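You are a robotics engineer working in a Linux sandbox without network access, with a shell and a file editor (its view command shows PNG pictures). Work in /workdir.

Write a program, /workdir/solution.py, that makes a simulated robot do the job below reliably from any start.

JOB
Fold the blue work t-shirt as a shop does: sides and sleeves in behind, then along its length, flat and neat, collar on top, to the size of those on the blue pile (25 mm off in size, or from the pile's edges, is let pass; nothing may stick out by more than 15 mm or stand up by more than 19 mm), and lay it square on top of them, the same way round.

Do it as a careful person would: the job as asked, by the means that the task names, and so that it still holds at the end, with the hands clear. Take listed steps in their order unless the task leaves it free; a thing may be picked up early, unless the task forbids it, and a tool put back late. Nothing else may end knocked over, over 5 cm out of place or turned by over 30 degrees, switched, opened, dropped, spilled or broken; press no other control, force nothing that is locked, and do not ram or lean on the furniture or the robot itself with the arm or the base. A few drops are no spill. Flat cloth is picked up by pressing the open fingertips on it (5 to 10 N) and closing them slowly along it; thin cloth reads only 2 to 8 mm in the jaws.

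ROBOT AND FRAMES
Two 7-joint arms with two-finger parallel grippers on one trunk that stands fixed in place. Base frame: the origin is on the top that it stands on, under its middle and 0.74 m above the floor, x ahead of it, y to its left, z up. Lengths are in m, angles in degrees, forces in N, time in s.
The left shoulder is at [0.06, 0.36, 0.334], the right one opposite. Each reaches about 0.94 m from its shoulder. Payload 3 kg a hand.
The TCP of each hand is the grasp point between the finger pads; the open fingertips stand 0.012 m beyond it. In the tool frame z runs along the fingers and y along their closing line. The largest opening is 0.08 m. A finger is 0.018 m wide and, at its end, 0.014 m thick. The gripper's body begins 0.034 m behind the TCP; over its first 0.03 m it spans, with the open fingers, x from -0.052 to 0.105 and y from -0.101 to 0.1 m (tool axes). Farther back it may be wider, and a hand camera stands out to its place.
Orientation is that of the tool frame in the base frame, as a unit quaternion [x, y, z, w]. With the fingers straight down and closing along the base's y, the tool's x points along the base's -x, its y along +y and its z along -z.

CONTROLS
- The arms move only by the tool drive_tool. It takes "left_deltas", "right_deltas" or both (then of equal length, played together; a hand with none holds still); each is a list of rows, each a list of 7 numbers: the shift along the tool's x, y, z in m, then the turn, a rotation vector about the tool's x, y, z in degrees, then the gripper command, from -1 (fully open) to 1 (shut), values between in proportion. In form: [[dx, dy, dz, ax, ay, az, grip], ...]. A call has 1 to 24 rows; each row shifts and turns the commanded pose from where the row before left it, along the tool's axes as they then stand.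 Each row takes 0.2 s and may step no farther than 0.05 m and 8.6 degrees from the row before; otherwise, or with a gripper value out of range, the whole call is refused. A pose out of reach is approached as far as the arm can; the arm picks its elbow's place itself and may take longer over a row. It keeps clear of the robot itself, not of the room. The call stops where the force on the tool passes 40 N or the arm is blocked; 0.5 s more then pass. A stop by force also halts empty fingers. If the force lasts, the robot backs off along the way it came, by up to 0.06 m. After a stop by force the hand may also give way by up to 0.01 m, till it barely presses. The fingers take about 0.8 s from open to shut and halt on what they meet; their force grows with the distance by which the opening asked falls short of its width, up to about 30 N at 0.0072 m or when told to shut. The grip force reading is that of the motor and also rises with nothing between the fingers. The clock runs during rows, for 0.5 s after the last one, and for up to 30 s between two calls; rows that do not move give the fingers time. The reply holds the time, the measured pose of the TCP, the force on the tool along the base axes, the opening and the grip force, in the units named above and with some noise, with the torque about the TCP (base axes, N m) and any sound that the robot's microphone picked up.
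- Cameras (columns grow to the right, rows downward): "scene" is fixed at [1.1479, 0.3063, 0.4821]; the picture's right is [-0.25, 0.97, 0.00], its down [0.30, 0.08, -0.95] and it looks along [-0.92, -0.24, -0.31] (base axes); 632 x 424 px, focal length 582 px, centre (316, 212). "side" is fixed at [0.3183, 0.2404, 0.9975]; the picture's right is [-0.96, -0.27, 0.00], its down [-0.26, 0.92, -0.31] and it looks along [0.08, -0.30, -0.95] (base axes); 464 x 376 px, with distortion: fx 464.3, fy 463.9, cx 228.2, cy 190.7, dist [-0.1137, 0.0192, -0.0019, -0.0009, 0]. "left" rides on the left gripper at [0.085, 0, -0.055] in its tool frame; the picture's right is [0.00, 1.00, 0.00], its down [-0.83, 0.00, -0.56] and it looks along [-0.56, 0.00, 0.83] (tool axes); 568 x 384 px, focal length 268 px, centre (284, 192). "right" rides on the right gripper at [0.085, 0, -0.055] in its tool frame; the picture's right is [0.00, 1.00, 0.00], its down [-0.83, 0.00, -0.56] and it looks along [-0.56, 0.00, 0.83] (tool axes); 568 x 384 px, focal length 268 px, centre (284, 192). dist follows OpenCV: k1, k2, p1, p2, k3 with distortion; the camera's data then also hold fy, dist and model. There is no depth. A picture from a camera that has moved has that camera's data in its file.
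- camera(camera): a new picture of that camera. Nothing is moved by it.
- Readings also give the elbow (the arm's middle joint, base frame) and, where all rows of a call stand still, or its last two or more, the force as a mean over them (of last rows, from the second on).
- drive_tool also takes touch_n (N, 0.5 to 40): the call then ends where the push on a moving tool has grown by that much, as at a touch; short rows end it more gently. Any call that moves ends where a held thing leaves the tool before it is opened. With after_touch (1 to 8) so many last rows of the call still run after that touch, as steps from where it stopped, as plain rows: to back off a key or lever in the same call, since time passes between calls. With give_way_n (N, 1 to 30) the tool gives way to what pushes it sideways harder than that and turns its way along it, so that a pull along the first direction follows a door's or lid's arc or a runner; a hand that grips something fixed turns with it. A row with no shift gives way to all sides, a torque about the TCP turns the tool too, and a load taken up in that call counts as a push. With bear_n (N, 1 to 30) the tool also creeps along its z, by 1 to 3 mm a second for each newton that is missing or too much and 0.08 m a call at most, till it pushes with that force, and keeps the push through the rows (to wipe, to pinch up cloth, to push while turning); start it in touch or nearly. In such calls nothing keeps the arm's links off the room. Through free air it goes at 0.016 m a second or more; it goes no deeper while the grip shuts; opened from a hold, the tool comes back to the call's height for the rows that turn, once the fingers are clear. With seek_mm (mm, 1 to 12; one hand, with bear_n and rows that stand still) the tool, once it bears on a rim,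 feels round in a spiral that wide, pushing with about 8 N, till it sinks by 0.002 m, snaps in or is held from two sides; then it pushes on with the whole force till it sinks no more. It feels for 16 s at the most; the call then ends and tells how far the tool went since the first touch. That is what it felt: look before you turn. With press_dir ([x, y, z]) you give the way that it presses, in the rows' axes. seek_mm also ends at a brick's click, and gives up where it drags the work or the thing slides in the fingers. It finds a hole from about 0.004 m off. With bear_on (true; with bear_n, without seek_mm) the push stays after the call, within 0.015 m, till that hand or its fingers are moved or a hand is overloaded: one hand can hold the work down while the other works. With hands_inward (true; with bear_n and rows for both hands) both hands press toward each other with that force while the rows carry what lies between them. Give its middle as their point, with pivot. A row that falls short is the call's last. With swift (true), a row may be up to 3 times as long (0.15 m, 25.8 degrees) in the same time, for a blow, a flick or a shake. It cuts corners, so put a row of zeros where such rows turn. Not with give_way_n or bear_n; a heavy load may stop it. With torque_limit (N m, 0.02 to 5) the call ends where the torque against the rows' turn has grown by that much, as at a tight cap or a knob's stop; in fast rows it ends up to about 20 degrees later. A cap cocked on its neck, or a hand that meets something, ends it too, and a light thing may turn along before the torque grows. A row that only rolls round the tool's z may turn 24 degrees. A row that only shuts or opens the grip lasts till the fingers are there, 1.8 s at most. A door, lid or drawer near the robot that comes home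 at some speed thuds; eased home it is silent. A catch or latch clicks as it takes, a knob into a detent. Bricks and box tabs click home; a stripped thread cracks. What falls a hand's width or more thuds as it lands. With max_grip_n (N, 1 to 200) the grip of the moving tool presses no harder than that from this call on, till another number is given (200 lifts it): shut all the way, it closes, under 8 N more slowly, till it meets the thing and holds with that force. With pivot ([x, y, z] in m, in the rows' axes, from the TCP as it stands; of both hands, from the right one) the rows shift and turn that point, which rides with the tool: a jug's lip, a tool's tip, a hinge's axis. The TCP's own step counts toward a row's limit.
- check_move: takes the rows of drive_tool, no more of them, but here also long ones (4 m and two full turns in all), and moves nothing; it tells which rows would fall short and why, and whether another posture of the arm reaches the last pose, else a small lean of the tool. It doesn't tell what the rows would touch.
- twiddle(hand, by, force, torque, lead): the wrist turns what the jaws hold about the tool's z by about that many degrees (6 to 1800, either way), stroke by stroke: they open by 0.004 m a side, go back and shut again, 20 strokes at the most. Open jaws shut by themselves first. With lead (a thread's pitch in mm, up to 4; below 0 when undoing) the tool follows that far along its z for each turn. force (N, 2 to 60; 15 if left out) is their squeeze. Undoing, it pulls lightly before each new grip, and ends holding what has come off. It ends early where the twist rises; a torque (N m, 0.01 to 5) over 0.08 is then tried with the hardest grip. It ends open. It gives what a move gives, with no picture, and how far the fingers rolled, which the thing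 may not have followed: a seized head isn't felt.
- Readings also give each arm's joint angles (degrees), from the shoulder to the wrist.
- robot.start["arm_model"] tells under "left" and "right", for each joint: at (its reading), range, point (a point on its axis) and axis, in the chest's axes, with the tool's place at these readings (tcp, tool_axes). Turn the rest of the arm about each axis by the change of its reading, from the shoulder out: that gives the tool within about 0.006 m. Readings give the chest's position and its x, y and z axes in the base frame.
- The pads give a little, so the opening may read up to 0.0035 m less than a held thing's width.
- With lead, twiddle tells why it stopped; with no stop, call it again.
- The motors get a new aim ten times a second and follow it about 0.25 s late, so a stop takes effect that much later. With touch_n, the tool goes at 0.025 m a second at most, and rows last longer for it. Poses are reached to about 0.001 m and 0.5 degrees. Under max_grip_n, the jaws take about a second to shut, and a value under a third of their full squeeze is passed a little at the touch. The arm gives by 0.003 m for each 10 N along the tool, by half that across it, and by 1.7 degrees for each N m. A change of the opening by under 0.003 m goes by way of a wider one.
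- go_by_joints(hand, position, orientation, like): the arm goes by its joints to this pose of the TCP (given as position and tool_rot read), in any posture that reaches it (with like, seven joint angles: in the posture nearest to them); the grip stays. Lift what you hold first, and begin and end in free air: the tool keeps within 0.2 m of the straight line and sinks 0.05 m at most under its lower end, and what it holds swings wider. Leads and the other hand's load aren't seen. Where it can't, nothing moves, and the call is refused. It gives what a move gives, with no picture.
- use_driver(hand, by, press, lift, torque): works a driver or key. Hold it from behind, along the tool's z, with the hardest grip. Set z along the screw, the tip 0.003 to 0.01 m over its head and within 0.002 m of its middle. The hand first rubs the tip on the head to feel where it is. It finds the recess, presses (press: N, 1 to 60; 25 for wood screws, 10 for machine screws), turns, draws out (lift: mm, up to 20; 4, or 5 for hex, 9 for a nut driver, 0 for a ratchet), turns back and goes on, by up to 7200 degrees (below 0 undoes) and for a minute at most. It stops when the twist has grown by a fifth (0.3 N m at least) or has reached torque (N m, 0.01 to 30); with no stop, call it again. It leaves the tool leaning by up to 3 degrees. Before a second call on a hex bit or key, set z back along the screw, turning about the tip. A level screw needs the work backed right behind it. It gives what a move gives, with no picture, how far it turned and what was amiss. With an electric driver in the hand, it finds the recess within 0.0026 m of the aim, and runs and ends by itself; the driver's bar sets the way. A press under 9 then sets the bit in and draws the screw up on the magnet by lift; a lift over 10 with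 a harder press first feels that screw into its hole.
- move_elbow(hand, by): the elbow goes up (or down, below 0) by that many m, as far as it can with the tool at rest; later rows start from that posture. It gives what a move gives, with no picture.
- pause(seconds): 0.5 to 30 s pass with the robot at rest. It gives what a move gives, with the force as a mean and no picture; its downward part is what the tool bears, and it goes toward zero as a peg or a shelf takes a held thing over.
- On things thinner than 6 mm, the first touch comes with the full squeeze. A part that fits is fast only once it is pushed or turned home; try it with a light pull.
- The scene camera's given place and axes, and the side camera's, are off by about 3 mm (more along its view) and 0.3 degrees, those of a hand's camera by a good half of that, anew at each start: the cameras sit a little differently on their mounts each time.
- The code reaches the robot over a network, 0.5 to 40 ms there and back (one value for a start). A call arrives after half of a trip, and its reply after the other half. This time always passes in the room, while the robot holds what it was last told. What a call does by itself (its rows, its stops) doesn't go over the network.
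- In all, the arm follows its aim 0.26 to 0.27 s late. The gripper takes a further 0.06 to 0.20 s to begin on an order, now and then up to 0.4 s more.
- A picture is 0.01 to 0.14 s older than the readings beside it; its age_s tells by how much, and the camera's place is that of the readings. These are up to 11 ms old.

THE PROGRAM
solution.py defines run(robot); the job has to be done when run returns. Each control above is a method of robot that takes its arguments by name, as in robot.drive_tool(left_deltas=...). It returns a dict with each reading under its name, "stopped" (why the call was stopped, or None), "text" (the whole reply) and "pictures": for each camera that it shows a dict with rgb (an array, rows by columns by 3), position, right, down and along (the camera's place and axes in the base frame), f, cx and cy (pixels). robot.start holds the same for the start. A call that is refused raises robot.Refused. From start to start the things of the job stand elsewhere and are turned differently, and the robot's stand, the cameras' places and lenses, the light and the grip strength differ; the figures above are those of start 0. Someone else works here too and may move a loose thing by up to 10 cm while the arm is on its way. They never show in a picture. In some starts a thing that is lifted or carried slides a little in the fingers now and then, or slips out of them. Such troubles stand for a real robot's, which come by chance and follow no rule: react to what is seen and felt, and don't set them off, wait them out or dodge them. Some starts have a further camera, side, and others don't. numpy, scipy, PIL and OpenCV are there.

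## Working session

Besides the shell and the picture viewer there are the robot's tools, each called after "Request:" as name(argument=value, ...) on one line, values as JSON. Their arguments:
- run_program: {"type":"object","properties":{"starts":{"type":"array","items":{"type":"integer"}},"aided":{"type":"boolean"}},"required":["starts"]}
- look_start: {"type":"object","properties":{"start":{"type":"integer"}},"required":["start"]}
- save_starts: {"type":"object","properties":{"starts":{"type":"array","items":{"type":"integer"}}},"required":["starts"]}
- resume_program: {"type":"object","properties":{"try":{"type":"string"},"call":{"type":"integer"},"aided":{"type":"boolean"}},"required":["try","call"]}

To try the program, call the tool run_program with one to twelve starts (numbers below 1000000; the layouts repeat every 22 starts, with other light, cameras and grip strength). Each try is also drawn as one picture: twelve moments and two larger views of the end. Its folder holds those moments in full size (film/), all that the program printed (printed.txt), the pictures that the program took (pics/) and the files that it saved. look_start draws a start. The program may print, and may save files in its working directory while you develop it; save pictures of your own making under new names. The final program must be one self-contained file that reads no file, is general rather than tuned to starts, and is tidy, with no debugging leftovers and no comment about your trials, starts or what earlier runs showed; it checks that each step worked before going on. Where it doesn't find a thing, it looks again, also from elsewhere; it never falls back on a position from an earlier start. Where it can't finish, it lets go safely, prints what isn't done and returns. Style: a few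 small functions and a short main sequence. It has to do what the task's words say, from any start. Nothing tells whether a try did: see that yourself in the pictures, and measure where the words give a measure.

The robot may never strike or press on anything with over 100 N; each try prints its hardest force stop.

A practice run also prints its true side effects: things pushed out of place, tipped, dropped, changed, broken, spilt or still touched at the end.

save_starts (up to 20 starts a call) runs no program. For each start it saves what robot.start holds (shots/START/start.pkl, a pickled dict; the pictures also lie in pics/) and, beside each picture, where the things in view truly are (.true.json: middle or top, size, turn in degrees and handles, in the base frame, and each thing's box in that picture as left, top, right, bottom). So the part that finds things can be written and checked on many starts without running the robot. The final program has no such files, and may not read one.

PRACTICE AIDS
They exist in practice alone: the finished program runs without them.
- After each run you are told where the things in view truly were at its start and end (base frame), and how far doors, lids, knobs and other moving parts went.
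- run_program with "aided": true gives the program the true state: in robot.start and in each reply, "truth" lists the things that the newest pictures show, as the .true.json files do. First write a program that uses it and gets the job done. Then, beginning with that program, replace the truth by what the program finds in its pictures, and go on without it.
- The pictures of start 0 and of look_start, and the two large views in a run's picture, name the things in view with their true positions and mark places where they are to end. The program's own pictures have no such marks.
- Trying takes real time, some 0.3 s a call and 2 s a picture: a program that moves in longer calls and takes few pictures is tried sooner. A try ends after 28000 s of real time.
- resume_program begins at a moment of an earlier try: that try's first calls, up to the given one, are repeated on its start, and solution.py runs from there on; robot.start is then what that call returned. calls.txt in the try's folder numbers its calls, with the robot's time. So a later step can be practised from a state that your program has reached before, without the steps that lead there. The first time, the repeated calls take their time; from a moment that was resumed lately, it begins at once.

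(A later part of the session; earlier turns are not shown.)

```bash
cd /workdir && ls && cat exp13.py && cat stages3.py
```

```text
__pycache__
crop.py
exp10.py
exp12.py
exp13.py
fitk.py
ids.txt
kin.py
lg.sh
lib.py
mock.py
ms.py
pics
runs
see.py
sheet.py
sheet0.py
shots
solution.py
stages.py
stages2.py
stages3.py
start0
t.py
tv.py
vis.py
import sys,traceback; sys.path.insert(0,'/workdir')
from stages3 import *
DRY=True
D=dict(w=0.05,inset=0.012,w5=0.06,in5=0.02,mode='hinge',yc=0.06,sl=0.15,sr=0.135,al=100,q1=55)
VAR={0:dict(H=0.30,yc=0.08),1:dict(H=0.30,yc=0.08,in5=0.04,w5=0.08,f5=9,rel='comb',rel5='press',rel6='comb',sweep=0.06),
     2:dict(H=0.25,rel='press',rel5='comb',sweep=0.06),3:dict(H=0.25,in5=0.04,w5=0.08,f5=9,rel='comb',rel6='press'),
     4:dict(H=0.20,yc=0.03,rel='comb',rel5='press',sweep=0.08),6:dict(H=0.20,yc=0.03,in5=0.034,rel='press',rel5='comb'),
     7:dict(H=0.15,yc=-0.03,rel='comb',rel5='comb',sweep=0.06),8:dict(H=0.15,yc=-0.03,in5=0.03,rel5='press'),
     9:dict(mode='track',yc=-0.03,rel='comb',sweep=0.06),10:dict(mode='track',yc=-0.03,in5=0.03,rel='press',rel5='comb'),
     11:dict(mode='beta',in5=0.025,rel='comb',sweep=0.06),16:dict(mode='beta',in5=0.04,rel='press')}
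def run(robot):
    g=Rig2(robot); g.dry=DRY; V={**D,**VAR[startid(robot)]}; print(V)
    try:
        s_hem(g,V,s_shoulders(g,V,*s_slide(g,V))); m=s_sides(g,V)
        if V['mode']=='beta': s_beta(g,V,m)
        else: s_drag(g,V,s_roll(g,V,m))
    except Exception: print(traceback.format_exc())
from stages2 import Rig2,Abort,stereo,rect,release,P3,seq,tilt,LOOK,shirt,pinch
from lib import *
from see import *
def pose(p,z,yaw,*leans):
    R=ori(yaw)
    for a,d in leans: R=tilt(a,d)*R
    return P3(p,z),R
def s_slide(g,V):
    g.settle('left',[0.5,0.38,0.25],ori(-30)); g.settle('right',[0.42,0.05,0.45],LOOK)
    for k in range(3):
        m=shirt(g,'right'); o,a,e=find_collar(m); print('collar',o,a,e); A=axes(a)
        if g.dry and k: sh=np.round(d*A[0]/RES).astype(int); return np.roll(m,sh,(0,1)),o+sh*RES,a
        def clear(d,r): return np.linalg.norm(o+np.array([0.045+d,0.135])@A-BASE['left'])>r
        if clear(0,0.30): return m,o,a
        d=next(d for d in np.arange(0,0.3,0.005) if clear(d,0.325)); print('slide',d)
        loc={'left':np.array([0.215,0.11]),'right':np.array([0.16,-0.19])}
        def at(h,z): return (P3(o+loc[h]@A,z),ori(a+45 if h=='left' else a+70),1)
        g.go(**{h:[at(h,0.14),at(h,0.032)] for h in HANDS}); g.log('over')
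        if not g.dry:
            for h in HANDS: g.drive({h:[[0,0,0.005,0,0,0,1]]*5},touch_n=2)
        paths=g.plan({h:(g.pos(h)+P3(d*A[0],0),) for h in HANDS},step=0.018)
        paths={h:[(g.pos(h),g.rot(h),1)]+p for h,p in paths.items()}
        g.follow(paths,bear_n=3); g.log('slid')
        g.go(left=[(g.pos('left')+[0,0,0.08],),([0.55,0.34,0.16],None,G(V['w']))],right=[(g.pos('right')+[0,0,0.08],),([0.40,0.05,0.36],LOOK,G(V['w']))])
def s_shoulders(g,V,m,o,a):
    A=axes(a); S={'left':V['sl'],'right':-V['sr']}
    P={h:edge_along(m,o+np.array([0.033,s])@A,A[0])+V['inset']*A[0] for h,s in S.items()}; print(P)
    K={'left':1,'right':-1}; op=G(V['w'])
    g.settle('left',*pose(P['left']+[0.04,0],0.13,a-90),V['q1'])
    g.go(**{h:[(*pose(P[h]+[0.03,0],0.1,a-90*K[h]),op),(P3(P[h],0.035),)] for h in HANDS})
    pinch(g,HANDS)
    span=np.linalg.norm(P['left']-P['right']); c=(P['left']+P['right'])/2
    def both(c,z,a,ll=0,lr=0): return {h:pose(np.array(c)+K[h]*span/2*vec(a+90),z,a-90*K[h],(a,l)) for h,l in (('left',ll),('right',lr))}
    g.go(**seq(both(c+[0.05,-0.03],0.1,a),both([0.42,0.04],0.4,20,0,10),both([0.32,0.05],0.69,V['al'],0,40)),hold=2); g.log('hang'); g.cam('scene')
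    u=vec(V['al']); c=np.array([0.32,0.05])
    g.go(**seq(both(c-0.07*u,0.6,V['al'],-10,35),both(c-0.31*u,0.34,V['al'],-25,5))); g.log('laid'); g.cam('scene')
    g.still(['left'],[G(0.05)]); p=g.pos('right')
    g.go(right=[(p+[0.02,-0.03,-0.02],),pose([0.53,-0.36],0.22,180)],left=[(g.pos('left')+[-0.01,0.04,0.09],),([0.47,0.12,0.40],LOOK,G(V['w']))]); g.log('let go')
    return c+(span/2)*vec(V['al']-90)
def s_hem(g,V,c):
    m=shirt(g,'left'); u=vec(V['al']); n=vec(V['al']-90)
    if g.dry: m=rect([0.35,-0.12],V['al'],0.45,0.36)
    if V.get('sweep'):
        C=outline(m); C=C[C[:,1]>0]; tip=C[np.argmax(C@n+2*C@u)]; p=tip-0.004*n-0.022*u; print('tip',tip)
        g.go(left=[(P3(p,0.1),ori(10),1),(P3(p,0.03),)]); g.go(step=0.01,left=(P3(p,0.0165),))
        g.go(step=0.02,bear_n=2,left=(P3(p+V['sweep']*n,0.0165),)); g.log('swept')
        g.go(left=[(g.pos('left')+[0,0,0.05],),([0.5,0.12,0.3],LOOK,G(V['w']))]); m2=shirt(g,'left'); m=m if g.dry else m2
    for k in range(40):
        if edge_along(m,c+0.015*n,-u,0.15) is not None: break
        c=c-0.005*n
    p=edge_along(m,c,-u,0.15)-V['inset']*u; print('hem',p)
    g.go(left=[(P3(p,0.1),ori(V['al']-90)),(P3(p,0.035),)]); pinch(g,['left'])
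def line(x,z,half,pitch=0,y=0): return {'left':pose([x,y+half],z,0,(180,pitch)),'right':pose([x,y-half],z,180,(180,pitch))}
def s_sides(g,V):
    half=min(0.28,np.linalg.norm(g.pos('left')-g.pos('right'))/2); ym=(g.pos('left')[1]+g.pos('right')[1])/2; yc=V['yc']
    g.go(**seq(line(0.52,0.22,half,0,ym),line(0.50,0.54,0.30,5,yc))); g.log('line up')
    g.drive({'left':[[0,0.005,0,0,0,0,1]]*10,'right':[[0,0.005,0,0,0,0,1]]*10},touch_n=V.get('T',4)); g.log('taut')
    half=(g.pos('left')[1]-g.pos('right')[1])/2; print('half',half)
    h=V.get('h',0.26); xb=V.get('xb',0.225); xf=V.get('xf',0.48)
    g.go(**seq(line(0.37,h+0.15,half,25,yc),line(xb,h,half,46,yc)),step=0.04); g.log('near')
    g.go(**seq(line(xb+0.12,0.15,half,22,yc),line(xf,0.022,half,0,yc)),step=0.035); g.log('down')
    release(g,V,V.get('rel','open'),{'left':[0,1],'right':[0,-1]},0.05)
    g.go(right=[(g.pos('right')+[0,-0.015,0.05],),pose([0.55,-0.36],0.2,180)+(G(V['w5']),)],left=[(g.pos('left')+[0,0.015,0.05],),([0.44,yc+0.06,0.42],LOOK,G(V['w5']))])
    m=stereo(g,'left',0.008,(0.33,yc),(0,-0.12,0))
    return rect([0.34,yc-0.02],90,0.7,0.28) if g.dry else m
def pair(P):
    def at(dy,z,pitch=0,side=0,spread=0):
        k=np.clip((P[0][1]+dy-0.08)/0.2,0,1); n=np.clip((-0.03-P[0][1]-dy)/0.15,0,1)
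        return {'right':pose(P[0]+[0,dy],z,180,(180,n*pitch-spread*(1-n)*(1-k)),(90,18*k)),'left':pose(P[1]+[0,dy],z,180,(180,max(n*pitch,12*k)+spread*(1-k)),(90,-10*k))}
    return at
def approach(g,at,spread):
    W=at(0,0.15,0,0,spread); g.settle('left',W['left'][0]+[0.12,0.1,0],W['left'][1]); g.settle('right',*W['right']); g.log('settled'); g.go(**seq(at(0,0.09,0,0,spread),at(0,0.04,0,0,spread)))
def survey(g,y):
    g.go(right=[(g.pos('right')+[0,-0.01,0.06],),([0.27,min(y+0.08,0.1),0.16],),([0.32,min(y-0.0,0.0)+0.05,0.36],ori(180,20),G(0.05))],left=[(g.pos('left')+[0,0.015,0.06],),([0.6,y+0.22,0.15],),([0.68,max(y+0.33,0.4),0.2],None,G(0.05))]); g.log('survey')
    return stereo(g,'right',0.015,(0.33,y),(0,-0.11,0))
def s_roll(g,V,m):
    c,a,L,W=box(m,90); A=axes(a); print('strip',c,a,L,W); Lc=0.37; sp=10*(V['in5']>0.035)
    def fold(f,first=True):
        P=[edge_along(m,f+k*W/2*A[1],-k*A[1])-k*V['in5']*A[1] for k in (1,-1)]; at=pair(P); print('M',P)
        if first: approach(g,at,sp)
        else: g.go(**seq(at(0,0.08,0,0,sp),at(0,0.04,0,0,sp)))
        pinch(g,HANDS,z=0.02,force=V.get('f5',6)); return at
    if V['mode']=='hinge':
        Lh=L-Lc-0.02; H=V['H']; at=fold(c+(Lc-L/2)*A[0])
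        ly=np.linspace(0,Lh,300); ly=ly[np.argmin(abs(ly+np.sqrt(H*H+2*H*0.6*ly)-Lh))]+1e-4; off=ly+0.6*ly*np.arccosh(1+H/(0.6*ly)); top=-min(H,0.28); end=top+Lh+off; print('lying',ly,'end',end)
        g.go(step=0.04,**seq(at(top,H+0.012,20+sp,0,sp))); g.log('top'); g.cam('scene')
        g.go(step=0.035,**seq(at(end-H*0.9-0.01,H*0.9,20,0,sp),at(end,0.035,15+sp/2,0,sp))); g.log('down')
    else:
        at=fold(c+(L/2-0.17)*A[0])
        g.go(step=0.04,**seq(at(-0.15,0.175,5,0,sp))); g.go(step=0.035,**seq(at(0,0.035,5,0,sp))); release(g,V,'open',None,0); g.go(**{h:(g.pos(h)+[0,0,0.05],None,G(V['w5'])) for h in HANDS}); g.cam('scene')
        at=fold(c+(Lc-L/2)*A[0],False); d=2*(L-Lc-0.17)
        g.go(step=0.035,**seq(at(0,0.06,5,0,sp),at(d-0.03,0.06,15,0,sp),at(d,0.035,15,0,sp))); g.log('down')
    release(g,V,V.get('rel5','open'),{h:[0,1] for h in HANDS},V['w5'])
    y=g.pos('left')[1]-0.18; m=survey(g,y)
    return rect([0.34,y],90,0.37,0.28) if g.dry else m
def s_beta(g,V,m):
    c,a,L,W=box(m,90); A=axes(a); print('strip',c,a,L,W)
    P=[edge_along(m,c-(L/2-0.03)*A[0]+k*(W/2-V['in5'])*A[1],A[0])+0.018*A[0] for k in (1,-1)]; print(P); y=P[0][1]; sp=10*(V['in5']>0.035)
    def at(Y,z,pl=0,pr=0,sl=0,sr=0): return {'left':pose([P[0][0],Y+P[0][1]-y],z,180,(180,pl),(90,sl)),'right':pose([P[1][0],Y+P[1][1]-y],z,180,(180,pr),(90,sr))}
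    W=at(y,0.15,0,10,-10,5); g.settle('right',W['right'][0]+[0.15,-0.12,0],W['right'][1]); g.settle('left',W['left'][0]+[0.02,0.08,0],W['left'][1]); g.go(**seq(at(y,0.09,0,10,-10,5),at(y,0.04,0,10,-10,5))); pinch(g,HANDS,z=0.02)
    g.go(**seq(at(-0.1,0.22,0,15,-25,15),at(-0.1,0.45,0,15,-25,25),at(-0.15,0.67,0,10,-35,30))); g.log('top'); g.cam('scene')
    g.go(step=0.04,**seq(at(0.17,0.35,25,20,0,20))); g.log('mid'); g.cam('scene')
    g.go(step=0.035,**seq(at(-0.14,0.04,0,12,-10,5))); g.log('down'); release(g,V,'open',None,0)
    g.go(left=[(g.pos('left')+[0,-0.015,0.06],),([0.27,-0.05,0.2],),([0.32,0.0,0.36],ori(180,20),G(0.05))],right=[(g.pos('right')+[0,-0.015,0.06],),([0.6,-0.3,0.15],),([0.68,-0.4,0.2],None,G(0.05))])
    stereo(g,'left',0.015,(0.33,0),(0,0.11,0))
def s_drag(g,V,m):
    C=outline(m); x0,x1=np.percentile(C[C[:,1]>C[:,1].max()-0.1,0],[2,98]); y=C[:,1].max()-0.02
    if y>0.25: return
    P=[edge_along(m,np.array([x,y]),np.array([0,-1.]))-[0,V.get('in6',0.012)] for x in (x0+0.025,x1-0.025)]; print('M',P)
    at=pair(P); g.go(**seq(at(0,0.15),at(0,0.045))); pinch(g,HANDS,z=0.025,wait=4); d=min(0.28,0.36-y)
    g.go(step=0.035,**seq(at(0.03,0.08,10,10),at(d-0.03,0.08,20,15),at(d,0.04,20,15))); g.log('dragged')
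    release(g,V,V.get('rel6','open'),{h:[0,1] for h in HANDS},0.05); survey(g,g.pos('left')[1]-0.18)
```

```bash
cd /workdir && cat lib.py && cat stages2.py && cat stages.py
```

```text
import time, pickle
import numpy as np, cv2
from scipy.spatial.transform import Rotation as Rot, Slerp
HANDS=('left','right')
import builtins
def print(*a):
    with open('log.txt','a') as f: builtins.print(*a,file=f)
DOWN=Rot.from_quat([0,1,0,0])
def ori(yaw=0,pitch=0,roll=0):
    return Rot.from_euler('z',yaw,degrees=True)*DOWN*Rot.from_euler('y',pitch,degrees=True)*Rot.from_euler('x',roll,degrees=True)
def G(w): return float(np.clip(1-w/0.04,-1,1))
def vec(a): a=np.radians(a); return np.array([np.cos(a),np.sin(a)])
class Rig:
    def __init__(s,robot):
        s.robot=robot; s.r=robot.start; s.grip={h:(1 if s.r[h+'_width']<0.016 else G(s.r[h+'_width'])) for h in HANDS}; s.t0=time.time(); s.n=0; s.k=0; s.truth=s.r.get('truth')
    def pos(s,h): return np.array(s.r[h+'_position'])
    def rot(s,h): return Rot.from_quat(s.r[h+'_tool_rot'])
    def log(s,tag='',truth=False):
        r=s.r
        print(f"[{s.n} {time.time()-s.t0:.0f}s sim {r['time_s']:.1f}] {tag}")
        for h in HANDS: print('  ',h[0],np.round(r[h+'_position'],3).tolist(),'F',r.get(h+'_mean force',r[h+'_contact_force']),'w',r[h+'_width'],'q',np.round(r[h+'_joint angles']).astype(int).tolist())
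        if truth and s.truth:
            for t in s.things(): print('    ',{k:v for k,v in t.items() if k not in('box','name','corners')})
    def things(s,name='blue'):
        T=s.truth; T=T['things'] if isinstance(T,dict) else T
        return [t for t in T if name in t['name']]
    def notes(s,text):
        for l in text.split('\n'):
            if l and not l.startswith(('hardest','time_s','left_','right_','chest','stops so far')) and 'joints allow' not in l and 'as much as was asked' not in l: print('    !',s.n,l[:260])
    def drive(s,rows,**kw):
        s.r=s.robot.drive_tool(**{h+'_deltas':np.asarray(v).tolist() for h,v in rows.items()},**kw); s.n+=1
        s.notes(s.r['text'])
        for h,v in rows.items(): s.grip[h]=float(v[-1][6])
        return s.r
    def rows(s,p,R,path):
        out=[]
        for q,Q,g in path:
            out.append([*R.inv().apply(np.array(q)-p),*(R.inv()*Q).as_rotvec(degrees=True),g]); p,R=np.array(q),Q
        return out
    def follow(s,paths,**kw):
        n=len(next(iter(paths.values()))); k=int(np.ceil(n/24)); m=int(np.ceil(n/k))
        for a in range(0,n,m):
            s.drive({h:s.rows(*((s.pos(h),s.rot(h)) if a==0 else path[a-1][:2]),path[a:a+m]) for h,path in paths.items()},**kw)
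            if s.r['stopped']: break
        return s.r
    def plan(s,goals,step=0.048,turn=8.3,hold=0):
        goals={h:(g if isinstance(g,list) else [g]) for h,g in goals.items()}
        W={}
        for h,g in goals.items():
            W[h]=[(s.pos(h),s.rot(h),s.grip[h])]
            for w in g:
                w=tuple(w)+(None,)*(3-len(w)); a=W[h][-1]
                W[h].append((a[0] if w[0] is None else np.array(w[0],float),a[1] if w[1] is None else w[1],a[2] if w[2] is None else w[2]))
        m=max(len(w) for w in W.values())
        for h in W: W[h]+=[W[h][-1]]*(m-len(W[h]))
        st=step if isinstance(step,list) else [step]*(m-1)
        cum=np.cumsum([0]+[max(1e-3,*[max(np.linalg.norm(w[i+1][0]-w[i][0])/st[i],np.degrees((w[i][1].inv()*w[i+1][1]).magnitude())/turn) for w in W.values()]) for i in range(m-1)])
        inc=np.array([0.6]+[1]*max(0,int(np.ceil(cum[-1]-1.45)))+[0.6,0.25]); T=np.minimum(np.cumsum(inc)/inc.sum(),1)*cum[-1]
        paths={}
        for h,w in W.items():
            P=np.stack([np.interp(T,cum,[a[0][k] for a in w]) for k in range(3)],1); R=Slerp(cum,Rot.concatenate([a[1] for a in w]))(T)
            idx=np.clip(np.searchsorted(cum,T),1,m-1)
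            paths[h]=[(P[i],R[i],w[idx[i]][2]) for i in range(len(T))]; paths[h][-1]=w[-1]; paths[h]+=[w[-1]]*hold
        return paths
    def go(s,step=0.048,turn=8.3,hold=0,**goals):
        kw={k:goals.pop(k) for k in list(goals) if k not in HANDS}
        return s.follow(s.plan(goals,step,turn,hold),**kw)
    def check(s,tag,**goals):
        rows={h+'_deltas':s.rows(s.pos(h),s.rot(h),[(p,R,s.grip[h]) for p,R in g]) for h,g in goals.items()}
        try: print(tag,':',s.robot.check_move(**{k:np.array(v).tolist() for k,v in rows.items()})['text'][:600])
        except Exception as e: print(tag,'refused',e)
        s.n+=1
    def cam(s,*cs):
        for c in cs:
            r={'pictures':{}}
            try: r=s.robot.camera(camera=c)
            except s.robot.Refused: continue
            s.n+=1
            if 'truth' in r:
                s.truth=r['truth']; T=s.things()
                print('  pic',s.k,c,*([T[0].get(k) for k in ('top_z','own_corners','neck')] if T and c==cs[-1] else []))
            s.k+=1
        return r['pictures'].get(c)
    def still(s,hands,grips,**kw):
        return s.drive({h:[[0,0,0,0,0,0,a] for a in grips] for h in hands},**kw)
def startid(robot):
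    ids=eval(open('/workdir/ids.txt').read()); p=robot.start['left_position'][:2]
    i=min(ids,key=lambda k:np.hypot(ids[k][0]-p[0],ids[k][1]-p[1])); return i
BASE={'left':np.array([0.06,0.36]),'right':np.array([0.06,-0.36])}
def lean(h,p,yaw,tilt):
    r=np.array(p[:2])-BASE[h]; r/=np.linalg.norm(r)
    return Rot.from_rotvec(np.radians(tilt)*np.array([-r[1],r[0],0]))*ori(yaw)
from stages import *
import stages,kin,re
class Abort(Exception): pass
class Rig2(Rig):
    dry=False
    def follow(s,paths,**kw):
        if s.dry: paths={h:[(np.array([p[0],p[1],max(p[2],0.085)]),R,g) for p,R,g in path] for h,path in paths.items()}; kw.pop('bear_n',None)
        n=len(next(iter(paths.values()))); a=0; fresh=True; tries=0
        while a<n:
            m=int(np.ceil((n-a)/np.ceil((n-a)/24))); rows={h:np.array(s.rows(*((s.pos(h),s.rot(h)) if fresh else p[a-1][:2]),p[a:a+m])) for h,p in paths.items()}
            for r in rows.values(): r[0,:3]*=min(1,0.0499/(1e-9+np.linalg.norm(r[0,:3]))); r[0,3:6]*=min(1,8.59/(1e-9+np.linalg.norm(r[0,3:6])))
            s.drive(rows,**kw); k=re.search(r'out of reach[^\n]*?row (\d+)',s.r['text']); fresh=bool(k)
            if s.r['stopped']:
                if 'touch_n' in kw: break
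                s.log('stopped'); raise Abort()
            a+=int(k.group(1)) if k else m; tries+=fresh
            if tries>8: s.log('short'); raise Abort()
        return s.r
    def still(s,hands,grips,**kw):
        if s.dry: kw={}
        return super().still(hands,grips,**kw)
    def settle(s,h,p,R,q1=None):
        """by joints into the upright posture"""
        s.r=s.robot.go_by_joints(hand=h,position=[float(a) for a in p],orientation=R.as_quat().tolist(),like=kin.upright(h,p,R,q1)[0].tolist()); s.n+=1; s.notes(s.r['text'])
def stereo(g,h,z,near,d=(0,0.12,0)):
    m=shirt(g,h,z,near); g.go(**{h:(g.pos(h)+d,)}); g.cam(h); g.cam('scene'); return m
def rect(c,a,L,W):
    X,Y=np.meshgrid(X0+RES*np.arange(SHAPE[0]),Y0+RES*np.arange(SHAPE[1]),indexing='ij'); q=(np.stack([X,Y],-1)-c)@axes(a).T
    return (abs(q[...,0])<L/2)&(abs(q[...,1])<W/2)
def s_hem(g,V):
    m=shirt(g,'right'); x=V.get('xl',0.46)
    if g.dry: m=rect([0.33,0.05],90,0.55,0.36)
    if V.get('sweep'):
        C=outline(m); C=C[C[:,1]<-0.1]; tip=C[np.argmax(C[:,0]-2*C[:,1])]; p=tip+[-0.004,0.022]; print('tip',tip)
        g.go(right=[(P3(p,0.1),ori(0),1),(P3(p,0.03),)]); g.go(step=0.01,right=(P3(p,0.0165),))
        g.go(step=0.02,bear_n=2,right=(P3(p+[V['sweep'],0],0.0165),)); g.log('swept')
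        g.go(right=[(g.pos('right')+[0,0,0.05],),([0.47,-0.22,0.3],LOOK,G(V['w']))]); m2=shirt(g,'right'); m=m if g.dry else m2
    while (q:=edge_along(m,np.array([x+0.015,-0.2]),np.array([0,1.]),0.12)) is None and x>0.3: x-=0.005
    p=edge_along(m,np.array([x,-0.2]),np.array([0,1.]),0.12)+[0,V['inset']]; print('hem',p)
    g.go(right=[(P3(p,0.1),ori(0)),(P3(p,0.035),)]); pinch(g,['right'])
def release(g,V,kind,out,w):
    if kind=='comb':
        g.go(step=0.015,**{h:(g.pos(h)+P3(0.05*np.array(out[h]),0),None,G(0.012)) for h in HANDS})
    elif kind=='press':
        g.go(step=0.012,**{h:(P3(g.pos(h),0.0175),) for h in HANDS}); g.still(HANDS,[1,G(w)],bear_n=2)
    else: g.still(HANDS,[G(0.035)])
def s_sides(g,V):
    half=min(0.28,np.linalg.norm(g.pos('left')-g.pos('right'))/2); ym=(g.pos('left')[1]+g.pos('right')[1])/2; yc=V.get('yc',0)
    g.go(**seq(line(0.47,0.2,half,0,ym),line(0.47,0.54,0.30,5,yc))); g.log('line up')
    g.drive({'left':[[0,0.005,0,0,0,0,1]]*10,'right':[[0,-0.005,0,0,0,0,1]]*10},touch_n=V.get('T',4)); g.log('taut')
    half=(g.pos('left')[1]-g.pos('right')[1])/2; print('half',half)
    h=V.get('h',0.26); xb=V.get('xb',0.22); xf=V.get('xf',0.475)
    g.go(**seq(line(0.36,h+0.15,half,25,yc),line(xb,h,half,42,yc)),step=0.04); g.log('near')
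    g.go(**seq(line(xb+0.12,0.15,half,25,yc),line(xf,0.022,half,0,yc)),step=0.035); g.log('down')
    release(g,V,V.get('rel','open'),{'left':[0,1],'right':[0,-1]},0.05)
    g.go(left=[(g.pos('left')+[0,0.015,0.05],),([0.47,0.4,0.25],ori(0),G(V['w5']))],right=[(g.pos('right')+[0,-0.015,0.05],),([0.44,yc-0.06,0.42],LOOK,G(V['w5']))])
    m=stereo(g,'right',0.008,(0.33,yc))
    if g.dry: m=rect([0.335,yc+0.02],90,0.7,0.28)
    return m
def pair(g,P,near):
    """hands at P['near'], P['far'], moved as one"""
    far=[h for h in HANDS if h!=near][0]
    def at(dy,z,pitch=0,side=0,spread=0): return {near:(P3(P[0]+[0,dy],z),tilt(90,side)*ori(0,pitch-spread)),far:(P3(P[1]+[0,dy],z),tilt(90,side)*ori(0,pitch+spread))}
    return at
def approach(g,at,near,spread):
    W=at(0,0.15,0,0,spread)
    if near=='left':
        g.settle('right',*W['right']); g.settle('left',*W['left'])
    else:
        g.settle('left',*W['left']); g.settle('right',*W['right'])
    g.log('settled'); g.go(**seq(at(0,0.04,0,0,spread)))
def ends(m,f,A,W,inset):
    return [edge_along(m,f+k*W/2*A[1],-k*A[1])-k*inset*A[1] for k in (-1,1)]
def survey(g,y):
    g.go(left=[(g.pos('left')+[0,-0.015,0.06],),([0.27,max(y-0.1,-0.1),0.2],),([0.38,max(y+0.06,0.0),0.38],LOOK,G(0.05))],right=[(g.pos('right')+[0,-0.015,0.06],),([0.58,y-0.2,0.15],),([0.68,min(y-0.25,-0.3),0.2],ori(0,10),G(0.05))]); g.log('survey')
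    return stereo(g,'left',0.015,(0.33,y),(0,0.11,0))
def s_roll(g,V,m):
    c,a,L,W=box(m,-90); A=axes(a); print('strip',c,a,L,W); near='left'; Lc=0.37
    def fold(f,Lh,H,first=True):
        P=ends(m,f,A,W,V['in5']); at=pair(g,P,near); sp=10*(V['in5']>0.035); print('M',P)
        if first: approach(g,at,near,sp)
        else: g.go(**seq(at(0,0.08,0,0,sp),at(0,0.04,0,0,sp)))
        pinch(g,HANDS,z=0.02,force=V.get('f5',6)); return at,sp
    if V['mode']=='hinge':
        Lh=L-Lc-0.02; H=V['H']; at,sp=fold(c+(Lc-L/2)*A[0],Lh,H)
        ly=np.linspace(0,Lh,300); ly=ly[np.argmin(abs(ly+np.sqrt(H*H+2*H*0.6*ly)-Lh))]+1e-4; off=ly+0.6*ly*np.arccosh(1+H/(0.6*ly)); top=min(H,0.29); end=top-Lh-off; print('lying',ly,'end',end)
        pt=5
        g.go(step=0.04,**seq(at(top,H+0.012,10+pt,0,sp))); g.log('top'); g.cam('scene')
        g.go(step=0.035,**seq(at(end+H*0.9+0.01,H*0.9,12,0,sp),at(end,0.035,12,0,sp))); g.log('down')
    else:
        at,sp=fold(c+(L/2-0.17)*A[0],0.15,0.16)
        g.go(step=0.04,**seq(at(0.15,0.175,0,0,sp))); g.go(step=0.035,**seq(at(0,0.035,0,0,sp))); release(g,V,'open',None,0); g.go(**{h:(g.pos(h)+[0,0,0.05],None,G(V['w5'])) for h in HANDS}); g.cam('scene')
        at,sp=fold(c+(Lc-L/2)*A[0],0,0,False); d=2*(L-Lc-0.17)
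        g.go(step=0.035,**seq(at(0,0.06,5,0,sp),at(-d+0.03,0.06,12,0,sp),at(-d,0.035,12,0,sp))); g.log('down')
    release(g,V,V.get('rel5','open'),{h:[0,-1] for h in HANDS},V['w5'])
    y=g.pos('left')[1]+0.18
    m=survey(g,y)
    return rect([0.335,y],90,0.37,0.28) if g.dry else m
def s_beta(g,V,m):
    c,a,L,W=box(m,-90); A=axes(a); print('strip',c,a,L,W)
    P=[edge_along(m,c-(L/2-0.03)*A[0]+k*(W/2-V['in5'])*A[1],A[0])+0.018*A[0] for k in (-1,1)]; print(P)
    at=pair(g,P,'right'); sp=10*(V['in5']>0.035); approach(g,at,'right',sp); pinch(g,HANDS,z=0.02); y=P[0][1]
    g.go(**seq(at(0.1-y,0.35,10,0,sp),at(0.15-y,0.67,20,0,sp))); g.log('top'); g.cam('scene')
    g.go(step=0.04,**seq(at(-0.17-y,0.35,30,0,sp))); g.log('mid'); g.cam('scene')
    g.go(step=0.035,**seq(at(0.14-y,0.04,10,0,sp))); g.log('down'); release(g,V,'open',None,0)
    g.go(right=[(g.pos('right')+[0,0.015,0.06],),([0.28,0.05,0.25],),([0.40,-0.08,0.38],LOOK,G(0.05))],left=[(g.pos('left')+[0,0.015,0.06],),([0.55,0.25,0.2],),([0.52,0.4,0.2],ori(0),G(0.05))])
    stereo(g,'right',0.015,(0.33,0),(0,0.11,0))
def s_drag(g,V,m):
    C=outline(m); x0,x1=np.percentile(C[C[:,1]<C[:,1].min()+0.1,0],[2,98]); y=C[:,1].min()+0.02
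    P=[edge_along(m,np.array([x,y]),np.array([0,1.]))+[0,V.get('in6',0.012)] for x in (x0+0.025,x1-0.025)]; print('M',P)
    at=pair(g,P,'left'); g.go(**seq(at(0,0.15),at(0,0.045))); pinch(g,HANDS,z=0.025,wait=4); d=max(-0.3,-0.4-y)
    g.go(step=0.035,**seq(at(-0.03,0.08,10,-10),at(d+0.03,0.08,15,-15),at(d,0.04,15,-15))); g.log('dragged')
    release(g,V,V.get('rel6','open'),{h:[0,-1] for h in HANDS},0.05)
    y=g.pos('left')[1]+0.18
    survey(g,y)
from lib import *
from see import *
def P3(p,z): return np.array([p[0],p[1],z])
def seq(*W): return {h:[w[h] for w in W] for h in W[0]}
def Z(a): return Rot.from_euler('z',a,degrees=True)
def tilt(heading,deg):
    """fingertips swing toward this heading"""
    return Rot.from_rotvec(np.radians(deg)*P3(vec(heading-90),0))
LOOK=ori(0,34)
def shirt(g,h,z=0.004,near=(0.35,0.05)):
    im=topview(g.cam(h),z); B=[b[0] for b in blobs(im)]
    return min(B,key=lambda b:np.linalg.norm(xy(np.argwhere(b).mean(0))-near))
def pinch(g,hands,force=6,z=0.0165,wait=3):
    g.go(step=0.015,**{h:(P3(g.pos(h),z),) for h in hands})
    g.still(hands,[g.grip[hands[0]]]*wait+[1],bear_n=force); g.log('pinch')
def stage_slide(g,V):
    g.go(left=([0.38,0.6,0.42],LOOK,1),right=([0.42,0.05,0.45],LOOK,-1)); g.cam('left'); g.pile=g.things('folded')[0]
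    for k in range(3):
        m=shirt(g,'right'); o,a,e=find_collar(m); print('collar',o,a,e); A=axes(a)
        def clear(d,r): return np.linalg.norm(o+np.array([0.045+d,0.135])@A-BASE['left'])>r
        if clear(0,0.30): return m,o,a
        d=next(d for d in np.arange(0,0.3,0.005) if clear(d,0.325)); print('slide',d)
        loc={'left':np.array(V.get('pl',[0.215,0.11])),'right':np.array([0.16,-0.19])}
        def at(h,z): return (P3(o+loc[h]@A,z),ori(a+45 if h=='left' else a+70),1)
        g.go(**{h:[at(h,0.14),at(h,0.032)] for h in HANDS}); g.log('over')
        for h in HANDS: g.drive({h:[[0,0,0.005,0,0,0,1]]*5},touch_n=2)
        g.log('touch')
        paths=g.plan({h:(g.pos(h)+P3(d*A[0],0),) for h in HANDS},step=V.get('vs',0.016))
        paths={h:[(g.pos(h),g.rot(h),1)]+p for h,p in paths.items()}
        g.follow(paths,bear_n=V.get('fs',3)); g.log('slid')
        g.go(left=[(g.pos('left')+[0,0,0.08],),([0.47,0.4,0.25],ori(30),G(V['w']))],right=[(g.pos('right')+[0,0,0.08],),([0.40,0.05,0.36],LOOK,G(V['w']))])
def stage_shoulders(g,V,m,o,a):
    A=axes(a)
    P={h:edge_along(m,o+np.array([0.033,s])@A,A[0])+V['inset']*A[0] for h,s in (('left',V.get('sl',0.13)),('right',-V.get('sr',0.135)))}; print(P)
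    g.go(**{h:[(P3(P[h]+[0.02,0],0.1),ori(a+90)),(P3(P[h],0.035),)] for h in HANDS})
    pinch(g,HANDS)
    span=np.linalg.norm(P['left']-P['right']); c=(P['left']+P['right'])/2; b=V.get('beta',0)
    def both(c,z,a,roll=0,pitch=0,b=0): 
        u=vec(a+90); return {h:(P3(c+k*span/2*u,z),tilt(a,roll)*ori(a+90+b*(k>0),pitch)) for h,k in (('left',1),('right',-1))}
    y0=V.get('y0',-0.2); xl=V.get('xl',0.46); x0=xl-span/2
    g.go(**seq(both(c+[0.05,-0.02],0.1,a),both(np.array([0.38,-0.05]),0.42,-50,15,0,b),both(np.array([x0,y0]),0.69,-90,45,0,b)),hold=2); g.log('hang'); g.cam('scene')
    g.go(**seq(both(np.array([x0,y0+0.08]),0.59,-90,40,0,b),both(np.array([x0,0.17]),V.get('zb',0.28),-90,20,10,b))); g.log('laid'); g.cam('scene')
    g.still(['right'],[G(0.05)])
    g.go(left=([xl,0.30,0.18],ori(0,10,20)),right=[(g.pos('right')+[0.03,-0.03,0.1],),([0.47,-0.22,0.40],LOOK,G(V['w']))]); g.log('let go B')
def stage_hem(g,V):
    m=shirt(g,'right'); x=V.get('xl',0.46)+V.get('dx',0)
    while (q:=edge_along(m,np.array([x+0.015,-0.2]),np.array([0,1.]),0.12)) is None and x>0.3: x-=0.005
    p=edge_along(m,np.array([x,-0.2]),np.array([0,1.]),0.12)+[0,V['inset']]; print('hem',p)
    g.go(right=[(P3(p,0.1),ori(0)),(P3(p,0.035),)]); pinch(g,['right'])
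def line(x,z,half,pitch=0,y=0): return {'left':([x,y+half,z],ori(0,pitch)),'right':([x,y-half,z],ori(0,pitch))}
def stage_sides(g,V):
    half=min(0.28,np.linalg.norm(g.pos('left')-g.pos('right'))/2); ym=(g.pos('left')[1]+g.pos('right')[1])/2; yc=V.get('yc',0)
    g.go(**seq(line(0.47,0.2,half,0,ym),line(0.47,0.54,0.295,5,yc))); g.log('line up')
    g.drive({'left':[[0,0.005,0,0,0,0,1]]*12,'right':[[0,-0.005,0,0,0,0,1]]*12},touch_n=V.get('T',5)); g.log('taut')
    half=(g.pos('left')[1]-g.pos('right')[1])/2; print('half',half); g.cam('scene')
    h=V.get('h',0.26); xb=V.get('xb',0.21); xf=V.get('xf',0.45)
    g.go(**seq(line(0.36,h+0.15,half,25,yc),line(xb,h,half,42,yc)),step=0.04); g.log('near'); g.cam('scene')
    g.go(**seq(line(xb+0.12,0.15,half,25,yc),line(xf,0.028,half,V.get('pe',10),yc)),step=0.035); g.log('down')
    g.still(HANDS,[G(0.035)])
    g.go(left=[(g.pos('left')+[0,0.015,0.05],),([0.47,0.4,0.25],ori(0),G(V['w5']))],right=[(g.pos('right')+[0,-0.015,0.05],),([0.44,0,0.42],LOOK,G(V['w5']))])
def stage_length(g,V):
    m=shirt(g,'right',0.008); c,a,L,W=box(m,-90); A=axes(a); print('strip',c,a,L,W); g.cam('scene')
    f=c+(V.get('Lc',0.36)-L/2)*A[0]; E=V['type']=='E'
    P={h:edge_along(m,f+k*W/2*A[1],-k*A[1])-k*V['in5']*A[1] for h,k in (('left',1),('right',-1))}; print(P)
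    yaw={'left':-90*E,'right':90*E}
    g.go(**{h:[(P3(P[h]+[0,0.2 if h=='left' else -0.05],0.2),ori(a+90+yaw[h])),(P3(P[h],0.1),),(P3(P[h],0.04),)] for h in HANDS})
    pinch(g,HANDS,z=0.02,force=V.get('f5',6)); g.cam('left','right')
    span=np.linalg.norm(P['left']-P['right']); c=(P['left']+P['right'])/2
    def both(c,z,a,back=0): 
        u=vec(a+90); return {h:(P3(c+k*span/2*u,z),tilt(a+180,back)*ori(a+90+yaw[h]-90*(1-E)*0)) for h,k in (('left',1),('right',-1))}
    g.go(**seq(both(c,0.36,a),both(np.array([0.3,0]),0.42,-45,10),both(np.array([0.19,0]),0.41,0,25))); g.log('mid up'); g.cam('scene')
    g.go(**seq(both(np.array([0.21,0]),0.32,0,25),both(np.array([0.40,0]),0.13,0,25),both(np.array([0.49,0]),0.045,0,22)),step=0.035); g.log('mid down'); g.cam('scene')
    g.still(HANDS,[G(0.04)])
    g.go(left=[(g.pos('left')+[0.03,0,0.06],),([0.42,0.1,0.36],LOOK,G(V['w6']))],right=[(g.pos('right')+[0.03,0,0.06],),([0.42,-0.35,0.3],ori(60))])
def stage_carry(g,V):
    m=shirt(g,'left',0.012,(0.3,0)); c,a,L,W=box(m,0); A=axes(a); print('packet',c,a,L,W); g.cam('scene')
    p=edge_along(m,c+L/2*A[0],-A[0],0.15)-V['in6']*A[0]; print(p)
    g.go(left=[(P3(p,0.15),ori(a-90)),(P3(p,0.045),)]); pinch(g,['left'],z=0.025,wait=4); g.cam('left')
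    pc=np.array(g.pile['centre'][:2]); pa=g.pile['yaw']-90; B=axes(pa); s=pc-0.17*B[0]
    g.go(left=[(P3(p-0.13*A[0],0.2),),([0.36,0.1,0.45],),([0.42,0.4,0.47],)]); g.log('carry'); g.cam('scene')
    g.go(left=[([0.36,0.62,0.47],),(P3(s,0.45),tilt(np.degrees(np.arctan2(*(BASE['left']-s)[::-1])),20)*ori(pa-90))]); g.log('over pile'); g.cam('scene')
    g.go(left=[(P3(s+0.03*B[0],0.36),),(P3(s+0.24*B[0],0.16),tilt(pa+180,25)*ori(pa-90)),(P3(pc+0.17*B[0],0.075),)],step=0.035); g.log('on pile'); g.cam('scene')
    g.still(['left'],[G(0.04)])
    g.go(left=[(g.pos('left')+[0.03,0,0.06],),(P3(pc+[0.1,0],0.42),LOOK,-1)]); g.cam('left','scene'); g.log('end')
```

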